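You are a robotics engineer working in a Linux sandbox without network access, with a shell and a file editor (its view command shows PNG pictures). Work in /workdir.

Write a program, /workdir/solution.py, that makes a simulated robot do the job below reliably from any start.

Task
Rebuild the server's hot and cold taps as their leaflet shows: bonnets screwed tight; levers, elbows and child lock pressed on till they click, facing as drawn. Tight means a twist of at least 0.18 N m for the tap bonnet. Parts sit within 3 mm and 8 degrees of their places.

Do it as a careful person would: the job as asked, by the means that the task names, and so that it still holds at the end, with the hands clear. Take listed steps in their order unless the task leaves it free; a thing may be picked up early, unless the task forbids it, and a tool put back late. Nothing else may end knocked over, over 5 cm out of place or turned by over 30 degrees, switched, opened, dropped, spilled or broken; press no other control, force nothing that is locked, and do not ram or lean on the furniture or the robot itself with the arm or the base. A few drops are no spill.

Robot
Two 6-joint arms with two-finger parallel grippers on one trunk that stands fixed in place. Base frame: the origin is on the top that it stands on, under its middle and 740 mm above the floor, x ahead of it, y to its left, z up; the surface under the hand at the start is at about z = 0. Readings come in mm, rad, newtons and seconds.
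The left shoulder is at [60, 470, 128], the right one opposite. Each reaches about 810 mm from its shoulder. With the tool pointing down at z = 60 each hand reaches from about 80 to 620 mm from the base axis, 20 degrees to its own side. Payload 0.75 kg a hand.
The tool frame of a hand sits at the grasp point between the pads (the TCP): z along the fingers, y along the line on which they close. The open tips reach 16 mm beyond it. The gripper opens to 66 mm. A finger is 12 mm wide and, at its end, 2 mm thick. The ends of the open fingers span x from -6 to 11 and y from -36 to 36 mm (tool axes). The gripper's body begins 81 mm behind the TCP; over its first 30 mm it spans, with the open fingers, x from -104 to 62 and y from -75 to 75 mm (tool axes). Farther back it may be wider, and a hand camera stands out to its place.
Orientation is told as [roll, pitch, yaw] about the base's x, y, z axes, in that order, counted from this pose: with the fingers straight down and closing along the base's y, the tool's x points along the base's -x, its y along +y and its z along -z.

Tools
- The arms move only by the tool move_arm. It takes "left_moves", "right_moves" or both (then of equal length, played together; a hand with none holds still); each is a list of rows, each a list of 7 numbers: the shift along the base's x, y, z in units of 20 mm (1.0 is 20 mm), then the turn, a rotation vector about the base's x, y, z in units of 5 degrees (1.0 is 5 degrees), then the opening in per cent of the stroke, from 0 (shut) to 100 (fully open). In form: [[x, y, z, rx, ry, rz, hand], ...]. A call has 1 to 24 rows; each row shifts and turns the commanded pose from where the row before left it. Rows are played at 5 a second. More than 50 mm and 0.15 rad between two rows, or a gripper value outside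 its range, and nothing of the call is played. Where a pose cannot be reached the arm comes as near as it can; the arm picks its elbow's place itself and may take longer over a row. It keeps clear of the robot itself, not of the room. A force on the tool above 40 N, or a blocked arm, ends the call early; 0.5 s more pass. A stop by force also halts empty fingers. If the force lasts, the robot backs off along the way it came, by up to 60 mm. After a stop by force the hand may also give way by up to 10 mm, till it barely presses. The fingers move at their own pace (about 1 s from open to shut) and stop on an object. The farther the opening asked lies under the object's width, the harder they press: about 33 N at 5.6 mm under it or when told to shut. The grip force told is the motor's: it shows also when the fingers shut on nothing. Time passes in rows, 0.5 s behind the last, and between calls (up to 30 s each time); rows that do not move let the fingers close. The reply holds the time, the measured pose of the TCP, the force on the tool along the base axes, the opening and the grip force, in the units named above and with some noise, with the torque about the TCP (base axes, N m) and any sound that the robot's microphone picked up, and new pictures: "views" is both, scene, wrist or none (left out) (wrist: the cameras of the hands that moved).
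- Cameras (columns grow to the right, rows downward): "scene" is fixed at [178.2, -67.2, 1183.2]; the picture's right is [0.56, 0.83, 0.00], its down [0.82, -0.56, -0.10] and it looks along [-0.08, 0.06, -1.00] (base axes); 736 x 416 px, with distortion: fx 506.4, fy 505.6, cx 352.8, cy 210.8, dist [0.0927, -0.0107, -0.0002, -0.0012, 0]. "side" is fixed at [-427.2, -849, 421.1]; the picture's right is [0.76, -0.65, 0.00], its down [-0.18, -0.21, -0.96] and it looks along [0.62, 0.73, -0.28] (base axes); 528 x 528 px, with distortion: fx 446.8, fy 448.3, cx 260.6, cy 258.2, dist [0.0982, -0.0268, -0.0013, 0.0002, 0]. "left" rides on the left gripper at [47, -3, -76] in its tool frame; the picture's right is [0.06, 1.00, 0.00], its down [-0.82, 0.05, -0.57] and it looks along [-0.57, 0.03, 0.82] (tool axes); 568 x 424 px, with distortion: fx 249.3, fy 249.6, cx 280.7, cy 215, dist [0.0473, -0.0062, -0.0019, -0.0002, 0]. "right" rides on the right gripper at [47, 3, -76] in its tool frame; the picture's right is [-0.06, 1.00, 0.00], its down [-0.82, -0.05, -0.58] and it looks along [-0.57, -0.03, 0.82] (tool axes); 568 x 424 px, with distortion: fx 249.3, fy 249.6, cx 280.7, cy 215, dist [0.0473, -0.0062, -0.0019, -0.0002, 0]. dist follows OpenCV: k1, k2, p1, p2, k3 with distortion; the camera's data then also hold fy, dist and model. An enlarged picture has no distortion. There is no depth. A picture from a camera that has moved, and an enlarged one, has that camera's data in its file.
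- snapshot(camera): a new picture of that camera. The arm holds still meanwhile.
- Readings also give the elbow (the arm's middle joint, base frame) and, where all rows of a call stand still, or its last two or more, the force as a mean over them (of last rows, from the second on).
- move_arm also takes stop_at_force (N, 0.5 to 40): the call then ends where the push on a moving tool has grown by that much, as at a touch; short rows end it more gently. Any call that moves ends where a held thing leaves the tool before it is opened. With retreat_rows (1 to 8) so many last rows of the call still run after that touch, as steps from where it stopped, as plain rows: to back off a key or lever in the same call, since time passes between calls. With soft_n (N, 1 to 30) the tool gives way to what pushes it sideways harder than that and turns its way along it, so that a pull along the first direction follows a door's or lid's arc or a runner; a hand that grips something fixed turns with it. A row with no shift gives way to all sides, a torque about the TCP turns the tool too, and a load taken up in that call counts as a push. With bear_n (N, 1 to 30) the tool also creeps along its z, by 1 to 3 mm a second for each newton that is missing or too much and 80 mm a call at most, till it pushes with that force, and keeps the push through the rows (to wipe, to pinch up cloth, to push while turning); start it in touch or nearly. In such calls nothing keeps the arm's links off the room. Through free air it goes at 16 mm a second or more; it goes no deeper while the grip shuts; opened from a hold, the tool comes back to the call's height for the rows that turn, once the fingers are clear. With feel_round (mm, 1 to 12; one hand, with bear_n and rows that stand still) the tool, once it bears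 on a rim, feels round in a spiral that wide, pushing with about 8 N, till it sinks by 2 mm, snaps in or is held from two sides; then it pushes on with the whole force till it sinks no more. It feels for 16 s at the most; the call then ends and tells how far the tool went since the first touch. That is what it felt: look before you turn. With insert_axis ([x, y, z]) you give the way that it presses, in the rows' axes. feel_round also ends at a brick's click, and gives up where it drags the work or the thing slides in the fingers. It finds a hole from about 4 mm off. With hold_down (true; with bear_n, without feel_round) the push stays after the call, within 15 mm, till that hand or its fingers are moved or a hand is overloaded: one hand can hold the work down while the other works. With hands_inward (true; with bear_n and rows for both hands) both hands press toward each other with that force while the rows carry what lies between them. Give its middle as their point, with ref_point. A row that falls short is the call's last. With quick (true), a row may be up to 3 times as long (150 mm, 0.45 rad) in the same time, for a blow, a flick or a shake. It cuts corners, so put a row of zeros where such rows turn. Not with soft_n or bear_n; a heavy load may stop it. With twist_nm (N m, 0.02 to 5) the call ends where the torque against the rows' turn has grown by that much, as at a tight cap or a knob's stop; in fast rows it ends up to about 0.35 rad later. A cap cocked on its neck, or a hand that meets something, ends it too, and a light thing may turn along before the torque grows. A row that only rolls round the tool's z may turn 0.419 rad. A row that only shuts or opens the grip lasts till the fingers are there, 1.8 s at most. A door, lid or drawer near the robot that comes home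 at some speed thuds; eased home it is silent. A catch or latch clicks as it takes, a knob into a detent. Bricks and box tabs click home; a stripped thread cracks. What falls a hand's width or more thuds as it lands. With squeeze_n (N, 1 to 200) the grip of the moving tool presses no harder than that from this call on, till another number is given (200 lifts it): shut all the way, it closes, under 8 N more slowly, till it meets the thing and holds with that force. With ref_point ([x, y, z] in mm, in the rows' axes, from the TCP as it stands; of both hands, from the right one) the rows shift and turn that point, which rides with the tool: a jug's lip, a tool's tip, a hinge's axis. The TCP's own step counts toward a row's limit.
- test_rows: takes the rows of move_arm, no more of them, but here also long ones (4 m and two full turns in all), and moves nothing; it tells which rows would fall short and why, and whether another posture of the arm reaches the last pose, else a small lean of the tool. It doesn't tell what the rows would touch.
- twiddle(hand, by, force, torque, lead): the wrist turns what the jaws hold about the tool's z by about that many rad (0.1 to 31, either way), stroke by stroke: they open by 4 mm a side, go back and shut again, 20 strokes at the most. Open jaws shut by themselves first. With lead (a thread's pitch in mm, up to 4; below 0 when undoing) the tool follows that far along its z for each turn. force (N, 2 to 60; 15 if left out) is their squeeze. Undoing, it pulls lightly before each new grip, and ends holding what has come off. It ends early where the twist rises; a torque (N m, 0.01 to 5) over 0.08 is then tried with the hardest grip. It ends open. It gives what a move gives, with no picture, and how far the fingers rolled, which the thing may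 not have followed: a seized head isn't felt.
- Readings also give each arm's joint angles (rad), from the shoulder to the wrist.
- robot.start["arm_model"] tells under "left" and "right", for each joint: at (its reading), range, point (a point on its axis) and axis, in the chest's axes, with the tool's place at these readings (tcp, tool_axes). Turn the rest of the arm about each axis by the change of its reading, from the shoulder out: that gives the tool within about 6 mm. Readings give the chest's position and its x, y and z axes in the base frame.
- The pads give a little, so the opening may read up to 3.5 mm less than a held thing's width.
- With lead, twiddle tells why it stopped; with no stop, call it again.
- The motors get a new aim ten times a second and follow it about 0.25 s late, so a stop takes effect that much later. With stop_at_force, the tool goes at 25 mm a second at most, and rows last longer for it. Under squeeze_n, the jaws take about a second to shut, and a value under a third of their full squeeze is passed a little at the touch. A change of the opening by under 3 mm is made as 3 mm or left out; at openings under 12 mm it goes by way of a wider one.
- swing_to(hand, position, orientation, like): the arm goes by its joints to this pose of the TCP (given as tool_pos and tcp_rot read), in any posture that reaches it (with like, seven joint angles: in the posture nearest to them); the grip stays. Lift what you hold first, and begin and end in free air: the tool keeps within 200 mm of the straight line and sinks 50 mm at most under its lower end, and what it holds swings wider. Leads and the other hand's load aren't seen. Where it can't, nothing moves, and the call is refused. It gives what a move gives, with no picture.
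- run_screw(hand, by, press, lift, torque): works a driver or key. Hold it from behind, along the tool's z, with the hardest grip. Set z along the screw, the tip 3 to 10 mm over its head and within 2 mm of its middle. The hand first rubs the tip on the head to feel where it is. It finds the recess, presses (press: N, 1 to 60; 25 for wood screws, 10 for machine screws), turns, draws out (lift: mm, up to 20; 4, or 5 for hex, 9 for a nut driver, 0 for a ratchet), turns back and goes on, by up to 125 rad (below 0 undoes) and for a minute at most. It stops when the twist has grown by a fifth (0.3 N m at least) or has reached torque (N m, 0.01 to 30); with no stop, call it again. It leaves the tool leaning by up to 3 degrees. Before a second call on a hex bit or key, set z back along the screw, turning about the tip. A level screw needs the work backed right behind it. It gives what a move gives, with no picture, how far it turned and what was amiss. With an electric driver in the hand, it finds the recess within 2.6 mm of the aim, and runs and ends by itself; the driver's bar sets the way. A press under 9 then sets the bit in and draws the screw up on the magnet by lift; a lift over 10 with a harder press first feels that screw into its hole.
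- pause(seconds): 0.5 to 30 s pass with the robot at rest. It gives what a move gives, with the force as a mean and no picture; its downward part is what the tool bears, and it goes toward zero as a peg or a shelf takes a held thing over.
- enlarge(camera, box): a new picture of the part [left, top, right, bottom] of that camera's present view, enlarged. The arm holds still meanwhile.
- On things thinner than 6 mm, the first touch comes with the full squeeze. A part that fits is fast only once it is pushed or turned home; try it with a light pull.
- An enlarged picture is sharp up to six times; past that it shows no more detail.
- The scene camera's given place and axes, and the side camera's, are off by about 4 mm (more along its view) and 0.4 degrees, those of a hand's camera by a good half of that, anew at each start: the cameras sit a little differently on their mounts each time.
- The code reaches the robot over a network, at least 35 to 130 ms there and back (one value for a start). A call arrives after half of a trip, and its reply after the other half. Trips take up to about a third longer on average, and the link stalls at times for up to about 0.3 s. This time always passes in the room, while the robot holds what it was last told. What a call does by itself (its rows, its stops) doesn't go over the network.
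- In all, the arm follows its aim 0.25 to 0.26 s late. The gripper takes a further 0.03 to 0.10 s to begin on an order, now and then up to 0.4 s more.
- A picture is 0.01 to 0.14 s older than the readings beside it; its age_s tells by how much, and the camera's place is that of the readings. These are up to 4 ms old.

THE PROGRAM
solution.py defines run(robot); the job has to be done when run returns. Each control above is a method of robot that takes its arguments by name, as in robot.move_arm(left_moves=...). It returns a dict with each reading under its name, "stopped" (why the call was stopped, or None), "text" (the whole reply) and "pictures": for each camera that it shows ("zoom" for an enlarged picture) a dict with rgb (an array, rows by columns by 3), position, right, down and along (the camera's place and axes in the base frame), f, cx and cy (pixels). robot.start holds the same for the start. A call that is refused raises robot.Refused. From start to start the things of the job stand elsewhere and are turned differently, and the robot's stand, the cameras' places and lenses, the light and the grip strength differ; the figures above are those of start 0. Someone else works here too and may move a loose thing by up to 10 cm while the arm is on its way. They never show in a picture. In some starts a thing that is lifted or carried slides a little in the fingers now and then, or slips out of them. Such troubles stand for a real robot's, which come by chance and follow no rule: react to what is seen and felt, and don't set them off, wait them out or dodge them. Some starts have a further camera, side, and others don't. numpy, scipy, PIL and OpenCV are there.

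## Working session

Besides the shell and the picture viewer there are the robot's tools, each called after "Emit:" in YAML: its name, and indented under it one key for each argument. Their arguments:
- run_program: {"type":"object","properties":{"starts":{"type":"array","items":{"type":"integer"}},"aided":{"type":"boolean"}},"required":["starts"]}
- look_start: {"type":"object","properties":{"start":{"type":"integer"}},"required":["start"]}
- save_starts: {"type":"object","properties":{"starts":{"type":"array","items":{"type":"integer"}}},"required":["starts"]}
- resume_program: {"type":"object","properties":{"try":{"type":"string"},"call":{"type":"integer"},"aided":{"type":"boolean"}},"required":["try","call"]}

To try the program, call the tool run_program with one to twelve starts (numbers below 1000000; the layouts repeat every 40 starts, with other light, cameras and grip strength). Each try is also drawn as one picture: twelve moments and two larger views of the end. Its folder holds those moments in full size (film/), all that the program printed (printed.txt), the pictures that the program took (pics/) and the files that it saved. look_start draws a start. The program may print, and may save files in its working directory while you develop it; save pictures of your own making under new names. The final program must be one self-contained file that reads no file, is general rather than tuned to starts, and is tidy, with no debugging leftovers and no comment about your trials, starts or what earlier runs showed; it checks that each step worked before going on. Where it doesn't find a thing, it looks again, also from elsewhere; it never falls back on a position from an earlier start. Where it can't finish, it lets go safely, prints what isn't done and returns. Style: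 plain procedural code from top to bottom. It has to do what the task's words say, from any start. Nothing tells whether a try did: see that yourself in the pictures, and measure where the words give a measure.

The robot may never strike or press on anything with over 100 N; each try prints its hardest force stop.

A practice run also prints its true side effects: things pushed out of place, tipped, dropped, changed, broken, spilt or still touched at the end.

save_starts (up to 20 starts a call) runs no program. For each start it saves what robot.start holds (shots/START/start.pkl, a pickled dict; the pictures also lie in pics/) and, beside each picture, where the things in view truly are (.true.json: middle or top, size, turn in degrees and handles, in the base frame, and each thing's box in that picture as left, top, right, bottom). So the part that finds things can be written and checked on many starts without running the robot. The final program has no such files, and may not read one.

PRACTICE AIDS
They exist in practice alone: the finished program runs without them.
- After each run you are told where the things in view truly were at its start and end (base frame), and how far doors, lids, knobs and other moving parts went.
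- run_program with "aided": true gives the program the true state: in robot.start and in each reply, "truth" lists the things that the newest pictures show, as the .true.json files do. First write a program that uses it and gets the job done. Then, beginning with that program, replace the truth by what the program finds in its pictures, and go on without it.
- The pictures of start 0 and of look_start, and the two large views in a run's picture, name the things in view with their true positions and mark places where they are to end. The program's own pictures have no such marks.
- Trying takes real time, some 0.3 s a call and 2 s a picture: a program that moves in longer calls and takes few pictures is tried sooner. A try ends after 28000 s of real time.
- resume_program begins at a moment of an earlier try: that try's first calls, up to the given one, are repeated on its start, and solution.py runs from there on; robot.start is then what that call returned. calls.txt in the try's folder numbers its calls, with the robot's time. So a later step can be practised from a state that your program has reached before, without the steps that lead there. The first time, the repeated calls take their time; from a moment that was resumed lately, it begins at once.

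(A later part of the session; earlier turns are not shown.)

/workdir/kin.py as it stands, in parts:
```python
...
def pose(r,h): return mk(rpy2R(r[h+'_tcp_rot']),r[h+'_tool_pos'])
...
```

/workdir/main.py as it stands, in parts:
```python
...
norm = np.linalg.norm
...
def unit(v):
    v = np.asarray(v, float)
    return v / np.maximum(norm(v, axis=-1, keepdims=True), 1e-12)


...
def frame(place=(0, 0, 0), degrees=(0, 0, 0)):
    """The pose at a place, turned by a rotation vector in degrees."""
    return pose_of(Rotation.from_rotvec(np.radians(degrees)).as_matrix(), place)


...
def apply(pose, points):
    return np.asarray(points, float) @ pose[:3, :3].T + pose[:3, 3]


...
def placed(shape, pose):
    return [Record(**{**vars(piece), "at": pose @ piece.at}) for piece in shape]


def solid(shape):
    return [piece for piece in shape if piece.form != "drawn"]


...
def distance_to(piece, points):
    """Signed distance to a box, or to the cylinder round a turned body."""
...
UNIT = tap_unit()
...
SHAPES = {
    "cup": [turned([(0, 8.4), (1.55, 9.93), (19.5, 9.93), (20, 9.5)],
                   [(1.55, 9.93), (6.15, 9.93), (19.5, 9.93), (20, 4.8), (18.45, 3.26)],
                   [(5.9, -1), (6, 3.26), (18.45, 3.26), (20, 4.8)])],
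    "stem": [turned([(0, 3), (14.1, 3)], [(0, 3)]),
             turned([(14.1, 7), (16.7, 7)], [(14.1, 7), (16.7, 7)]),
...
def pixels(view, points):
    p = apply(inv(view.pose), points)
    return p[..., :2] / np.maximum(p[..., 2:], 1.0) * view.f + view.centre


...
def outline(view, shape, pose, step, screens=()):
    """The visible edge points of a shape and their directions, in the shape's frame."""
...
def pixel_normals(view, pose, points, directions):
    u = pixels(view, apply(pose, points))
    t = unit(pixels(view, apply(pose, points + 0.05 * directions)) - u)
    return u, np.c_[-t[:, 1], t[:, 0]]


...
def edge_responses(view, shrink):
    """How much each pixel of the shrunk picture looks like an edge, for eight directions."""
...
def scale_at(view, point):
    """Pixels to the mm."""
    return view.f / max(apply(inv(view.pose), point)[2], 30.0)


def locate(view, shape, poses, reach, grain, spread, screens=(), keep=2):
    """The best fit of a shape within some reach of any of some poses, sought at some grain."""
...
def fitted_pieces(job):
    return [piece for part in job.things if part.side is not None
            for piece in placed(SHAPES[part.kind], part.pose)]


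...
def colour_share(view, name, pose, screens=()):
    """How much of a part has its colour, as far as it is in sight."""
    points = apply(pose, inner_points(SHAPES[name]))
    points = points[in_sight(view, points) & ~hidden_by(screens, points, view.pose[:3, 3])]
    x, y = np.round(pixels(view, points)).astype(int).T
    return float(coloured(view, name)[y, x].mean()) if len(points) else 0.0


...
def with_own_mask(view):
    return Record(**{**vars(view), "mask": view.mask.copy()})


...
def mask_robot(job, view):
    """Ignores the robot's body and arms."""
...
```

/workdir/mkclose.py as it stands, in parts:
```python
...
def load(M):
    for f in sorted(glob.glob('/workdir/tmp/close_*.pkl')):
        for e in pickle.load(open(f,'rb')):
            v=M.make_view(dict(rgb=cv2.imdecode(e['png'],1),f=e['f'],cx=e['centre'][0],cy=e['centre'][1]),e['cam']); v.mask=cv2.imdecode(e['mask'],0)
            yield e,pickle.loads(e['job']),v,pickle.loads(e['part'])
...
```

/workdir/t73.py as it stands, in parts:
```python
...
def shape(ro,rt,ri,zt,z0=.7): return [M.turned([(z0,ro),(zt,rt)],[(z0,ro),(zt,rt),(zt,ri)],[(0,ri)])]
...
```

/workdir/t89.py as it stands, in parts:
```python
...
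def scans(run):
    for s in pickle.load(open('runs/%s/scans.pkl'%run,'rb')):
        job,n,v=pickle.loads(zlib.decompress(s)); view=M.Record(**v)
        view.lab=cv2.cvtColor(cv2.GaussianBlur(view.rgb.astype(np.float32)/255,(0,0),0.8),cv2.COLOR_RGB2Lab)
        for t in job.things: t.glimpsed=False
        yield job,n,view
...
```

```bash
cd /workdir && cat src/b_models.py src/e_room.py; cat t101.py t102.py
```

```text
# -------------------------------------------------------------------------------- the things
# The tap unit's frame lies on the top between the taps, with x toward the manifold and y toward
# the hot tap. A part's frame lies in the middle of its underside, turned as when it is fitted.

HOT, COLD = 1, -1
TAP_Y, POST_X, RIM_Z, MANIFOLD_Z = 48.0, 62.0, 82.0, 63.9
PEDESTAL = np.array([48.0, 0, 18])
COIL_PITCH = 2.9


def tap_unit():
    """Manifold and plate; then for each tap its body, post, pipe, label and screws."""
    shape = [box((19.9, 84.85, 29.95), frame((59.9, 0, 33.95)), 5.5),
             box((64.3, 114.3, 2), frame((28.3, 0, 2)), 0.5)]
    for side in (HOT, COLD):
        y = side * TAP_Y
        label = [(45.7, 3.8), (58, 3.8), (58, 34.2), (45.7, 34.2), (45.7, 3.8)]
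        shape += [
            turned([(21.5, 5.84), (34.5, 7.6)], [(21.5, 5.84)], (), frame((0, y, 0))),
            turned([(34.5, 7.6), (44, 15.17), (62.1, 15.17)], [(44, 15.17)],
                   [(49.9, -1), (50, 10.27)], frame((0, y, 0))),
            turned([(62.15, 19.12), (65.05, 19.12)], [(62.15, 19.12), (65.05, 19.12)],
                   [(0, 10.27)], frame((0, y, 0))),
            turned([(65.05, 13.82), (81.2, 13.82), (RIM_Z, 13)], [(80.6, 10.27)],
                   [(80.6, 10.27), (RIM_Z, 11.5)], frame((0, y, 0))),
            turned([(MANIFOLD_Z, 5.08), (74.3, 5.08)], [(MANIFOLD_Z, 5.08)], (),
                   frame((POST_X, y, 0))),
            turned([(13, 7.6), (40, 7.6)], [(40, 7.6)], (), frame((0, y, 50.75), (0, 90, 0))),
            drawn([(a, side * b, MANIFOLD_Z) for a, b in label])]
        shape += [turned([(4, 4.44), (5, 4.44)], [(5, 4.44)], (), frame((x, side * 104.25, 0)))
                  for x in (-26.35, 82.7)]
    return shape


def lever_shape(with_peg):
    shape = [turned([(0, 11), (18.8, 11)], [(0, 11), (18.8, 11)]),
             box((12, 8.95, 5.25), frame((-21, 0, 5.2)), 1.4),
             box((11.8, 12.9, 5.35), frame((-40.05, 0, 5.15)), 3.6)]
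    return shape + [turned([(18.8, 3), (24.8, 3), (25.8, 2)], [(25.8, 2)])] * with_peg


def elbow_shape():
    outlet = frame((0, 0, 20.5), (0, 90, 0))
    return [turned([(0.35, 8.95), (25, 8.95), (28, 5.9)], [(0.35, 8.95), (14, 8.95), (28, 5.9)],
                   [(14, 6), (14.1, -1)]),
            turned([(7, 6.2), (28.5, 6.2)], [(28.5, 6.2)], (), outlet),
            turned([(19.85, 8.9), (22, 8.9)], [(19.85, 8.9), (22, 8.9)], (), outlet)]


UNIT = tap_unit()
UNIT_MIDDLE = frame((30, 0, 50))

SHAPES = {
    "cup": [turned([(0, 8.4), (1.55, 9.93), (19.5, 9.93), (20, 9.5)],
                   [(1.55, 9.93), (6.15, 9.93), (19.5, 9.93), (20, 4.8), (18.45, 3.26)],
                   [(5.9, -1), (6, 3.26), (18.45, 3.26), (20, 4.8)])],
    "stem": [turned([(0, 3), (14.1, 3)], [(0, 3)]),
             turned([(14.1, 7), (16.7, 7)], [(14.1, 7), (16.7, 7)]),
             turned([(16.7, 3), (50.8, 3), (52, 1.8)], [(52, 1.8)])],
    "spring": [turned([(0.7, 6.5), (15, 6.5)], [(0.7, 6.5), (15.3, 6.2), (15.3, 5.05)],
                      [(0, 5.05)])],
    "ring": [turned([(0.5, 18.4), (4.6, 18.4)],
                    [(0.5, 18.4), (4.6, 18.4), (4.5, 14.05), (0.5, 14.05)], [(0, 14.05)])],
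    "bonnet": [turned([(0.4, 18.7), (19.5, 18.7), (19.6, 18.5), (22.4, 18.5)],
                      [(0.4, 18.7), (22.3, 18.5), (22.4, 4.05), (1.2, 14.4)],
                      [(0, 15.6), (19, 14.4), (19.1, 4.05)])],
    "elbow": elbow_shape(),
    "red lever": lever_shape(True),
    "blue lever": lever_shape(False),
    "block": [box((75, 28, 4), frame((0, 0, 4))),
              turned([(8, 16), (18, 16)], [(8, 16), (18, 16)], (), frame((48, 0, 0))),
              turned([(8, 3.5), (16, 3.5)], [(16, 3.5)]),
              turned([(8, 8.5), (18, 8.5)], [(8, 8.5), (18, 8.5), (18, 3.5)], (),
                     frame((-48, 0, 0)))],
    "leaflet": [box((1, 210, 152), frame((76, 0, 132), (0, 30, 0)))],
    "lock": [turned([(0.1, 9), (11.6, 9), (13.6, 7)], [(0.1, 9), (11.6, 9), (13.6, 7), (0, 4.3)],
                    [(8.5, 3.3), (8.6, -1)])],
}

# The edge of a finger near its tip as the hand's camera sees it; y counts from the pad.
FINGER_EDGE = np.array([(13.35, 13.05, -9.35), (8.42, 1.65, 15.97), (8.72, 0, 15.06),
                        (-1.09, -0.1, 14.85), (-10.05, 2.43, -9.35)])
# Cuts through a finger: z, least and greatest x, inner and outer y.
FINGER_CUTS = np.array([(15.5, -1.1, 8.6, 0, 2), (-9.35, -10.05, 13.35, 2.4, 13.05),
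                        (-35, -22.5, 22, 4.8, 23), (-50, -30, 30, 6, 28), (-78, -22, 22, 8, 28)])


def finger_points(points, width):
    return [(points + [0, width / 2, 0]) * [1, side, 1] for side in (1, -1)]


def hand_balls(width):
    """Balls (x, y, z, radius, margin) in the tool frame that cover the hand."""
    balls = []
    for z in (14.6, 12, 8.5, 4, -2, -9, -18, -30, -45, -64):
        low, high, inner, outer = (np.interp(-z, -FINGER_CUTS[:, 0], c) for c in FINGER_CUTS.T[1:])
        r = (outer - inner) / 2
        for x in np.linspace(low + r, high - r, 3):
            balls += [(x, side * (width / 2 + inner + r), z, r, (15 - z) / 25) for side in (1, -1)]
    balls += [(x, y, -90, 14, 4) for x in (-12, 12) for y in np.linspace(-64, 64, 8)]
    balls += [(x, y, z, 16, 5) for x, z in ((-92, -110), (-71, -123)) for y in (-8, 8)]
    balls += [(51, 0, -82, 12, 4), (33, 0, -84, 8, 4), (-45, 0, -122, 16, 5), (-8, 0, -115, 28, 5),
              (0, 0, -150, 32, 6), (0, 0, -195, 42, 8)]
    return np.array(balls)


PINCH, TIP = np.array([3.7, 0, 14.0]), np.array([3.7, 0, 16.0])
UPRIGHT, LYING, INVERTED = (0, 0, 0), (0, 90, 0), (180, 0, 0)
ANY_HUE = (-180, 540)


def hold(point, width, turns=range(0, 360, 15), axis=(0, 0, 1), cost=0.0, aside=0.0):
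    """Frames in a part, with y along the line on which the fingers close, and its width there."""
    frames = [frame(point, np.multiply(axis, turn)) @ frame((0, aside, 0)) for turn in turns]
    return Record(frames=frames, width=width, cost=cost)


def kind(sides, colour, rests, holds, seat, mouth, let_go, squeeze, **more):
    """colour: one or more ranges of its lightness, chroma and hue.
    rests: the ways it can rest on a top, as turns about its x, y and z; the usual ones lead.
    seat, mouth, let_go: its underside's height when home, at the first touch and when released.
    clear: the height from which it has to come straight down.
    stir, lead: the circling and the offset toward the camera with which it is put in.
    short: how far toward the shoulder it is aimed; on an edge, the arm gives way outward.
    lean: the most that the tool may lean while it is put in.
    cant: how the tool is tipped for that, so that a finger inside it keeps off the stem.
    by_feel: whether it is held firmly, and felt onto its post where it sticks.
    opens: how much the fingers open to let it go.
    top: the height on it where it is pressed home, and the fingers' opening for that.
    """
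    usual = dict(usual=1, x=0.0, round=True, soft=False, clear=mouth, stir=0.6, lead=0.0, short=0.0,
                 lean=29, cant=np.eye(4), by_feel=False, opens=8, top=None, grey=ANY_HUE in colour)
    return Record(sides=sides, colour=np.reshape(colour, (-1, 3, 2)), rests=rests, holds=holds,
                  seat=seat, mouth=mouth, let_go=let_go, squeeze=squeeze, **{**usual, **more})


def lever_kind(side, colour, tilt):
    return kind([side], colour, [UPRIGHT, (180, -tilt, 0), (90, 0, -2.5), (-90, 0, 2.5)],
                [hold((0, 0, 9), 22, (0, 180, -15, 15, 165, 195)),
                 hold((-18, 0, 5.2), 10.5, (90, -90), (1, 0, 0), 0.5)],
                95, 108.2, 99, 15, round=False, top=(18.8, 13))


# In the leaflet's order.
KINDS = {
    "cup": kind([HOT, COLD], [(15, 101), (12, 150), (160, 215), (1, 25), (4, 150), (135, 225)],
                [UPRIGHT, LYING, INVERTED],
                [hold((0, 0, 15), 19.8)], 50, RIM_Z, 73, 5, soft=True, stir=1.2, lead=0.7),
    "stem": kind([HOT, COLD], [(0, 72), (0, 19), ANY_HUE], [UPRIGHT, (0, 96.7, 0)],
                 [hold((0, 0, 32), 6), hold((0, 0, 45), 6, cost=0.5)], 56, 70, 60, 10, clear=RIM_Z,
                 lean=59),
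    "spring": kind([HOT, COLD], [(0, 101), (0, 24), ANY_HUE], [UPRIGHT, LYING],
                   [hold((0, 0, 9.5), 12.6)], 72.7, 108, 90, 8, usual=2, lean=59),
    "ring": kind([HOT, COLD], [(0, 55), (0, 15), ANY_HUE], [UPRIGHT],
                 [hold((0, 0, 2.8), 5.3, aside=15.75)], 66, 84, 82.3, 10, clear=108, opens=3,
                 stir=0, cant=swing(PINCH - [0, 15.75, 0], (6, 0, 0))),
    "bonnet": kind([HOT, COLD], [(48, 101), (0, 27), ANY_HUE], [UPRIGHT, LYING, INVERTED],
                   [hold((0, 0, 12), 37)], 71, 88, 78, 12, clear=108),
    "elbow": kind([HOT, COLD], [(15, 90), (46, 150), (39, 68), (70, 101), (60, 150), (39, 98)],
                  [(90, 0, -5.3), (-90, 0, 5.3), UPRIGHT, (0, 37, 0), (180, 3, 0)],
                  [hold((0, 0, 15), 18, (0, 180)), hold((9.9, 0, 20.35), 37.8, (90, 270), cost=2),
                   hold((0, 0, 14), 28, (90, -90), (1, 0, 0), 2)],
                  64, 76, 67, 6, usual=2, x=POST_X, round=False, soft=True, short=1.0,
                  by_feel=True, top=(28, 0)),
    "red lever": lever_kind(HOT, [(15, 95), (22, 150), (5, 43)], 18),
    "blue lever": lever_kind(COLD, [(10, 101), (11, 150), (240, 305)], 12.5),
    "lock": kind([HOT], [(45, 101), (14, 150), (88, 120), (30, 101), (48, 150), (70, 120)],
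                 [UPRIGHT, LYING, INVERTED], [hold((0, 0, 6.5), 18)], 114, 121, 116, 12,
                 top=(13.6, 0)),
}

# ---------------------------------------------------------------------------- keeping clear

OVER_TAPS = 150.0


def robot_body(job):
    pieces = [turned([(0, 48), (62, 48)]), turned([(62, 38), (105, 38)]),
              turned([(0, 22), (700, 22)], at=frame((0, 0, 95), (0, -20, 0)))]
    for arm in job.arms:
        foot = frame(arm.shoulder * [1, 1, 0])
        pieces += placed([turned([(0, 103), (22, 103)]), turned([(22, 68), (165, 68)]),
                          box((60, 60, 28), frame((-125, 0, 28)))], foot)
    return pieces


def obstacles(job, without=()):
    """Pieces that the arms keep clear of, each with its margin."""
    found = [(piece, 8.0) for piece in robot_body(job)]
    if job.unit is not None:
        found += [(piece, 0.5) for piece in placed(UNIT, job.unit) if piece.form != "drawn"]
    for thing in job.things:
        if not any(thing is other for other in without):
            found += [(piece, thing.doubt) for piece in placed(SHAPES[thing.kind], thing.pose)]
    return found


def clearance(job, arm, q, width, without=(), load=()):
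    """The least room round hand, forearm and load, less the margins, for rows of joint angles."""
    poses, elbow, wrist = arm_links(arm, q)
    balls = np.vstack([hand_balls(width)] + list(load))
    centres = np.einsum("nij,mj->nmi", poses[:, :3, :3], balls[:, :3]) + poses[:, None, :3, 3]
    share = np.linspace(0.15, 1, 6)[:, None]
    centres = np.concatenate([centres, wrist[:, None] + (elbow - wrist)[:, None] * share], 1)
    radii = np.r_[balls[:, 3] + balls[:, 4], np.full(6, 48.0)]
    room = (centres[..., 2] - radii).min(1) - 0.5
    room = np.minimum(np.minimum(room, 10 * room), 30.0)
    low, high = centres.min(0), centres.max(0)
    for piece, margin in obstacles(job, without):
        middle = apply(piece.at, piece.middle)
        near = norm(np.clip(middle, low, high) - middle, axis=1) < norm(piece.half) + radii + 20
        if near.any():
            gaps = distance_to(piece, centres[:, near]) - radii[near] - margin
            room = np.minimum(room, gaps.min(1))
    return room


def joint_line(arm, a, b, step=40.0, angle=0.125):
    """Rows that lead from one set of joint angles to another."""
    poses = tool_pose(arm, np.linspace(a, b, 9))
    length = norm(np.diff(poses[:, :3, 3], axis=0), axis=1).max() * 8
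    turn = norm(six_of(inv(poses[:-1]) @ poses[1:])[:, 3:], axis=1).max() * 8
    return np.linspace(a, b, int(max(length / step, turn / angle)) + 2)[1:]


def raised(arm, q, height):
    """A posture with the tool over its present place, or drawn back, at least at some height."""
    pose = tool_pose(arm, q)
    if pose[2, 3] >= height:
        return q
    inward = unit((arm.shoulder - pose[:3, 3]) * [1, 1, 0])
    for back in np.arange(0, 200, 5.0):
        higher = joints_for(arm, frame(inward * back + [0, 0, height - pose[2, 3]]) @ pose)
        if higher[2] > min(q[2] - 0.05, 0.5):
            break
    return np.clip(higher, LOWEST + arm.offsets, HIGHEST + arm.offsets)


def drawn_in(yaw):
    """The posture in which an arm waits, high and near its shoulder."""
    return np.array([yaw, -0.42, 1.8, 0, 1.76, 0])


def room_along(job, arm, corners, width, load):
    """The least room on each leg of a way."""
    return [clearance(job, arm, np.vstack([a, joint_line(arm, a, b, 8)]), width, (), load).min()
            for a, b in zip(corners, corners[1:])]


def backed_out(job, arm, q, width, load):
    """A posture drawn back along the fingers, where that clears the way up past a handle."""
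    outs = [joints_for(arm, tool_pose(arm, q) @ frame((0, 0, -back))) for back in (25, 50, 75)]
    outs = [q] + [out for out in outs if in_range(arm, out) and out[2] > 0.4]
    rooms = [min(room_along(job, arm, [q, out, raised(arm, out, OVER_TAPS)], width, load))
             for out in outs]
    return outs[np.argmax(np.minimum(rooms, 7) - np.arange(len(outs)) / 4)]


def route(job, arm, goal, width, load):
    """The corners of a way to some joint angles over whatever stands between, or None."""
    ends = np.array([backed_out(job, arm, q, width, load) for q in (arm.q, goal)])
    tight = np.minimum(clearance(job, arm, ends, width, (), load) - 2, 0)
    lowest, best = tool_pose(arm, ends)[:, 2, 3].max() + 15, (-np.inf, None)
    direct = [(height, False) for height in (0, 110, 150, 190, 250, 330)]
    for height, inward in direct + [(190, True), (330, True)]:
        height = max(height, lowest)
        up, down = ([q, raised(arm, q, min(height, OVER_TAPS)), raised(arm, q, height)]
                    for q in ends)
        corners = up + [drawn_in(q[0]) for q in ends if inward] + down[::-1]
        rooms = room_along(job, arm, corners, width, load)
        spares = min(rooms[:2]) - tight[0], min(rooms[2:-2]) - 14, min(rooms[-2:]) - tight[1]
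        if min(spares) > best[0] and spares[2] > -3:
            best = min(spares), [arm.q] + corners + [goal]
        if best[0] >= 0:
            break
    return best[1]


def travel(job, arm, goal, opening=None, load=()):
    """Goes to some joint angles, and arrives moving down; slowly where there is little room."""
    width, path = arm.width if opening is None else opening, []
    renew_order(job, arm)
    corners = route(job, arm, goal, width, load)
    if corners is None:
        return False
    for i, room in enumerate(room_along(job, arm, corners, width, load)):
        step = 10 if room < 8 else 20 if i > len(corners) - 4 else 40
        if np.abs(corners[i + 1] - corners[i]).max() > 1e-3:
            path.append(joint_line(arm, corners[i], corners[i + 1], step))
    arm.opening = arm.opening if opening is None else opening
    return follow(job, arm, np.vstack(path))


def park(job, arm):
    goal = drawn_in(0.3 * arm.side)
    if np.abs(arm.q - goal).max() > 0.1:
        travel(job, arm, goal)


def take_turn(job, arm):
    """Only one arm works at a time."""
    for other in job.arms:
        if other is not arm:
            park(job, other)

"""dev: a true stem by the unit in stored scans"""
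import sys,pickle,numpy as np,harness as H,cv2,main as M,t89
sys.modules['M']=M
def show(tag,it,P0):
    P0=np.array(P0,float); print(tag)
    for job,n,view in it:
        u=M.pixels(view,P0+[0,0,20])
        if not ((u>0).all() and (u<view.size).all()): continue
        view.responses={}; job.things=[t for t in job.things if t.kind not in M.KINDS]; job.found_empty=[]
        raw=M.without_rim(job,view,'stem'); scr=M.solid(M.placed(M.UNIT,job.unit))
        f=M.locate(raw,M.SHAPES['stem'],[M.frame(P0)],5,0.6,M.RESTING,scr)
        M.mask_known(job,view); v=M.without_rim(job,view,'stem'); pk=M.likely_pixels(job,v,'stem'); s=M.scale_at(v,P0)
        r=M.identify(job,v,'stem',M.pixels(v,P0+[0,0,26]),M.UPRIGHT)
        got=[x for x in (M.identify(job,v,'stem',p,M.UPRIGHT) for p in pk) if x]
        print(' ',n,'scale %.1f share %.2f'%(s,M.share_in_sight(v,M.thing('stem',M.frame(P0)))),'peak',round(min([np.linalg.norm(p-u) for p in pk]+[999])/s),'screened q%.2f n%d'%(f.quality,f.count),'at true',r and '%.2f'%r.quality,'found',[(int(np.linalg.norm((M.place_of(x)-P0)[:2])),round(float(x.quality),2)) for x in got])
show('1079',(pickle.loads(s) for s in pickle.load(open('tmp/s1079.pkl','rb'))),(383,37,4))
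show('1044',t89.scans('055_start1044'),(305,-1,4))
show('1072',t89.scans('061_start1072'),(296,27,4))
show('1067',t89.scans('061_start1067'),(308,-50,4))
import sys,pickle,numpy as np,harness as H,cv2,main as M
from mont import montage
sys.modules['M']=M; ims=[]; ks=[]; P0=np.array([383,37,4.])
for s in pickle.load(open('tmp/s1079.pkl','rb')):
    job,n,view=pickle.loads(s)
    if n not in (65,74,246,363): continue
    view.responses={}; M.mask_known(job,view); v=M.without_rim(job,view,'stem'); sh=M.SHAPES['stem']; sc=M.scale_at(v,P0)
    for reach in (15,8,4):
        f=M.locate(v,sh,[M.frame(P0)],reach,0.8,(4,4,.7,1,1,7)); print(n,reach,'score %.3f'%M.best_shift(v,sh,M.frame(P0),reach*sc,2,1.2)[0],'q%.2f'%f.quality,(f.pose[:3,3]-P0).round(1),'col %.2f'%M.colour_share(v,'stem',f.pose),'floor',M.floor_at(job,P0+[0,0,20]))
        if reach!=8:
            v2=M.with_own_mask(v); v2.rgb=(np.clip(v.rgb/110.,0,1)**.8*255).astype(np.uint8)
            im=H.draw(M,v2,sh,f.pose,(),step=2); u=M.pixels(v,P0+[0,0,25]); s=int(40*sc); im=cv2.copyMakeBorder(im,s,s,s,s,0); x,y=u.astype(int)
            ims.append(cv2.resize(im[y:y+2*s,x:x+2*s],(300,300))); ks.append('%d r%d'%(n,reach))
montage(ims,'tmp/a.png',4,1,ks)
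```

```bash
cd /workdir && time ./py t101.py 2>&1 | cut -c1-170; cat t89.py; cat t99.py t100.py
```

```text
1079
  41 scale 1.5 share 0.11 peak 85 screened q0.92 n102 at true None found []
  62 scale 2.5 share 0.04 peak 20 screened q0.78 n50 at true None found []
  65 scale 2.3 share 1.00 peak 11 screened q0.63 n251 at true None found []
  68 scale 2.2 share 0.00 peak 98 screened q0.00 n0 at true None found []
  74 scale 2.2 share 1.00 peak 12 screened q0.61 n273 at true None found []
  212 scale 1.5 share 0.11 peak 86 screened q0.91 n102 at true None found []
  234 scale 2.4 share 0.05 peak 20 screened q0.76 n57 at true None found []
  237 scale 2.3 share 1.00 peak 11 screened q0.59 n251 at true None found []
  240 scale 2.2 share 0.00 peak 73 screened q0.00 n0 at true None found []
  246 scale 2.2 share 1.00 peak 10 screened q0.65 n273 at true None found [(5, 0.51)]
  276 scale 1.5 share 0.11 peak 86 screened q0.91 n102 at true None found []
  328 scale 1.5 share 0.11 peak 69 screened q0.91 n102 at true None found []
  363 scale 2.8 share 1.00 peak 6 screened q0.73 n240 at true None found []
  408 scale 2.3 share 1.00 peak 11 screened q0.59 n252 at true None found []
1044
  42 scale 1.6 share 0.92 peak 107 screened q0.72 n213 at true 0.55 found []
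  46 scale 1.6 share 0.92 peak 2 screened q0.64 n213 at true 0.55 found [(229, 0.53), (200, 0.54), (3, 0.55)]
  56 scale 2.6 share 0.29 peak 24 screened q0.78 n87 at true 0.54 found []
  68 scale 2.4 share 0.00 peak 47 screened q0.86 n31 at true None found []
  77 scale 2.2 share 0.00 peak 40 screened q0.92 n41 at true None found []
  83 scale 2.7 share 0.04 peak 7 screened q0.73 n92 at true None found []
1072
  40 scale 1.7 share 0.36 peak 13 screened q0.92 n200 at true 0.55 found [(0, 0.55)]
  43 scale 1.7 share 0.37 peak 13 screened q0.91 n202 at true 0.55 found [(0, 0.55)]
  50 scale 3.0 share 1.00 peak 6 screened q0.85 n239 at true 0.85 found [(1, 0.85)]
1067
  45 scale 1.3 share 1.00 peak 7 screened q0.92 n245 at true 0.92 found [(4, 0.92), (338, 0.65), (175, 0.51)]
"""dev: glimpses and false confirmations in stored scans"""
import sys,pickle,zlib,main as M,numpy as np,harness as H,cv2,json,glob,time
from devrun import NAMES
def scans(run):
    for s in pickle.load(open('runs/%s/scans.pkl'%run,'rb')):
        job,n,v=pickle.loads(zlib.decompress(s)); view=M.Record(**v)
        view.lab=cv2.cvtColor(cv2.GaussianBlur(view.rgb.astype(np.float32)/255,(0,0),0.8),cv2.COLOR_RGB2Lab)
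        for t in job.things: t.glimpsed=False
        yield job,n,view
def truths(run):
    T=[]
    for name,kw,r in H.read_calls('runs/'+run):
        if not isinstance(r,str): T+=r.get('truth') or []
        if len(T)>600: break
    return T
def nearest(T,part):
    pl=M.place_of(part); return min([np.linalg.norm(np.array(t['centre'])[:2]-pl[:2]) for t in T if NAMES[part.kind] in t['name']]+[999])
if __name__=='__main__':
  for run in sys.argv[1:]:
    T=truths(run); out=[]
    for job,n,view in scans(run):
        job.things=[t for t in job.things if t.kind not in M.KINDS]; job.found_empty=[]
        M.scan(job,view,list(M.KINDS))
        out+=['#%d %s%s %.2f%s'%(n,p.kind,M.apply(M.inv(job.unit),M.place_of(p))[:2].round().astype(int).tolist(),p.quality,' TRUE' if nearest(T,p)<10 else '') for p in job.things if p.glimpsed]
    print(run,out,flush=True)
"""dev: independent scans of stored views: true and false finds"""
import sys,pickle,zlib,numpy as np,harness as H,cv2,glob,time,devrun
M=devrun.load_main(sys.argv[1]); sys.modules['M']=M; sys.modules['main']=M
import t89
out={}; t0=time.time()
for run in sys.argv[3:]:
    T=t89.truths(run); res=[]
    for job,n,view in __import__("itertools").islice(t89.scans(run),20):
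        job.things=[t for t in job.things if t.kind not in M.KINDS]; job.found_empty=[]
        M.scan(job,view,list(M.KINDS))
        res+=[(n,p.kind,M.place_of(p).round().astype(int).tolist(),round(float(p.quality),2),p.glimpsed,t89.nearest(T,p)<12) for p in job.things if p.kind in M.KINDS]
    out[run]=res
pickle.dump(out,open(sys.argv[2],'wb')); print('time',time.time()-t0)
import pickle,sys,numpy as np
A,B=[pickle.load(open(f,'rb')) for f in sys.argv[1:3]]
for nm,D in (('old',A),('new',B)):
    r=sum(D.values(),[]); print(nm,'true sure',sum(x[5] and x[3]>.66 for x in r),'true doubt',sum(x[5] and x[3]<=.66 for x in r),'false sure',sum(not x[5] and x[3]>.66 for x in r),'false doubt',sum(not x[5] and x[3]<=.66 for x in r))
def has(L,x): return [y for y in L if y[0]==x[0] and y[1]==x[1] and np.linalg.norm(np.subtract(y[2],x[2]))<10]
for run in A:
    lost=[x[:4] for x in A[run] if x[5] and not has(B[run],x)]; won=[x[:4] for x in B[run] if x[5] and not has(A[run],x)]
    print(run[4:],'LOST',lost,'WON',won,'FALSE',[x[:4] for x in B[run] if not x[5] and x[3]>.66],'was',sum(not x[5] and x[3]>.66 for x in A[run]))
real	0m20.866s
user	0m19.230s
sys	0m1.521s
```

```bash
cd /workdir && cat > t103.py <<'EOF'
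"""dev: grid search for a stem on the plate"""
import sys,pickle,numpy as np,harness as H,cv2,main as M,t89,time
from main import *
sys.modules['M']=M
def best_shift2(view, shape, pose, reach, shrink, step, screens=()):
    points, directions = outline(view, shape, pose, step, screens)
    if len(points) < 8:
        return 0.0, np.zeros(2)
    u, normals = pixel_normals(view, pose, points, directions)
    n = int(reach / shrink) + 1
    key=('m',shrink)
    if key not in view.responses:
        R=edge_responses(view, shrink)
        view.responses[key]=R*(cv2.resize(view.mask,R.shape[:0:-1],interpolation=cv2.INTER_NEAREST)==0)
    padded = np.pad(view.responses[key], ((0, 0), (n, n + 1), (n, n + 1)))
    layer = np.round(np.arctan2(normals[:, 1], normals[:, 0]) / np.pi * 8).astype(int) % 8
    corner = np.round((u + 0.5) / shrink - 0.5).astype(int)
    score = sum(padded[k, y:y + 2 * n + 1, x:x + 2 * n + 1] for k, (x, y) in zip(layer, corner))
    y, x = np.unravel_index(score.argmax(), score.shape)
    return float(score.max()) / (len(points) + 25), shrink * np.array([x - n, y - n], float)
def on_plate(job,view,name,lines):
    view=with_own_mask(view); view.responses={}
    mask_robot(job,view)
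    screens=solid(placed(UNIT,job.unit))+fitted_pieces(job)
    if lines:
        pts,_=outline(view,UNIT,job.unit,0.5,fitted_pieces(job))
        r=max(1,round(lines*scale_at(view,job.unit[:3,3])))
        for u in pixels(view,apply(job.unit,pts)).round().astype(int): cv2.circle(view.mask,tuple(int(a) for a in u),r,1,-1)
    G=apply(job.unit,np.array([(x,y,4.) for x in range(-30,93,9) for y in range(-108,109,9)]))
    G=G[np.min([distance_to(p,G+[0,0,15]) for p in screens if p.half[2]>2],0)>4]
    u=pixels(view,G+[0,0,26]); G=G[((u>0)&(u<view.size)).all(1)]
    if not len(G): return None
    grain=max(0.7,1.2/scale_at(view,G[0]))
    return locate(view,SHAPES[name],[frame(p) for p in G],4.5,grain,(3,3,.7,1,1,7),screens,keep=10),view,screens
def show(tag,it,P0):
    P0=np.array(P0,float); print(tag)
    for job,n,view in it:
        if tag=='1079' and n>80: continue
        job.things=[t for t in job.things if t.kind not in M.KINDS]; job.found_empty=[]; out=[]
        u=M.pixels(view,P0+[0,0,20]); inview=((u>0).all() and (u<view.size).all())
        for lines,bs in ((0,old),(0.8,best_shift2)):
            M.best_shift=bs; t0=time.time(); r=on_plate(job,view,'stem',lines)
            if r: f,v,scr=r; out.append('q%.2f n%3d c%.2f d%3d %.1fs'%(f.quality,f.count,colour_share(v,'stem',f.pose,scr),np.linalg.norm((f.pose[:3,3]-P0)[:2]),time.time()-t0))
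        if out: print(' ',n,'*' if inview else ' ',' | '.join(out))
old=M.best_shift
show('1079',(pickle.loads(s) for s in pickle.load(open('tmp/s1079.pkl','rb'))),(383,37,4))
show('1044',t89.scans('055_start1044'),(305,-1,4))
show('1072',t89.scans('061_start1072'),(296,27,4))
EOF
time ./py t103.py 2>&1 | cut -c1-150
```

```text
1079
  41 * q0.92 n 81 c0.98 d  0 1.8s | q0.95 n 72 c0.98 d  0 1.7s
  62 * q0.78 n 44 c0.88 d  0 0.8s | q0.78 n 38 c0.95 d  0 0.9s
  65 * q0.68 n 81 c0.51 d101 0.7s | q0.69 n 80 c0.50 d101 0.7s
  68 * q0.48 n 12 c0.50 d 91 1.2s | q0.38 n179 c0.33 d128 1.1s
  74 * q0.51 n199 c1.00 d 13 0.6s | q0.40 n170 c1.00 d 23 0.7s
1044
  42 * q0.83 n 34 c0.00 d139 2.0s | q0.77 n204 c1.00 d  1 2.2s
  43   q0.98 n  8 c0.00 d 77 1.1s | q0.45 n 85 c1.00 d 85 1.1s
  46 * q0.83 n 39 c0.60 d 51 1.2s | q0.79 n204 c1.00 d  1 1.2s
  47   q0.98 n  9 c0.00 d 77 0.7s | q0.53 n 50 c1.00 d 84 0.7s
  56 * q0.79 n 75 c1.00 d  0 0.6s | q0.79 n 75 c1.00 d  0 0.7s
  62   q0.91 n 13 c0.00 d142 1.2s | q0.40 n 64 c0.39 d 68 1.3s
  65   q0.38 n175 c0.97 d 64 0.7s | q0.35 n 81 c0.89 d186 0.7s
  68 * q0.86 n 27 c1.00 d  0 1.1s | q0.33 n125 c1.00 d 92 1.2s
  71   q0.95 n  8 c0.00 d147 1.3s | q0.37 n 83 c0.21 d219 1.4s
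  74   q0.47 n 44 c0.27 d142 0.7s | q0.59 n 31 c0.00 d142 0.7s
  77 * q0.92 n 35 c1.00 d  1 0.9s | q0.47 n170 c1.00 d 95 0.8s
  80   q0.48 n122 c0.39 d176 0.7s | q0.51 n113 c0.46 d176 0.6s
  83 * q0.73 n 78 c0.82 d  1 0.5s | q0.75 n 70 c0.97 d  1 0.5s
  86   q0.46 n183 c0.91 d223 0.3s | q0.42 n145 c0.95 d223 0.3s
1072
  40 * q0.91 n172 c0.96 d  0 1.1s | q0.92 n155 c0.99 d  0 1.1s
  41   q0.40 n164 c0.58 d108 0.4s | q0.37 n146 c0.56 d108 0.4s
  43 * q0.91 n173 c0.96 d  0 1.7s | q0.91 n154 c0.99 d  0 1.7s
  44   q0.36 n164 c0.61 d108 0.4s | q0.33 n146 c0.58 d108 0.4s
  50 * q0.89 n  8 c0.00 d 46 1.1s | q0.85 n204 c1.00 d  1 1.0s
real	0m54.215s
user	0m53.012s
sys	0m1.008s
```

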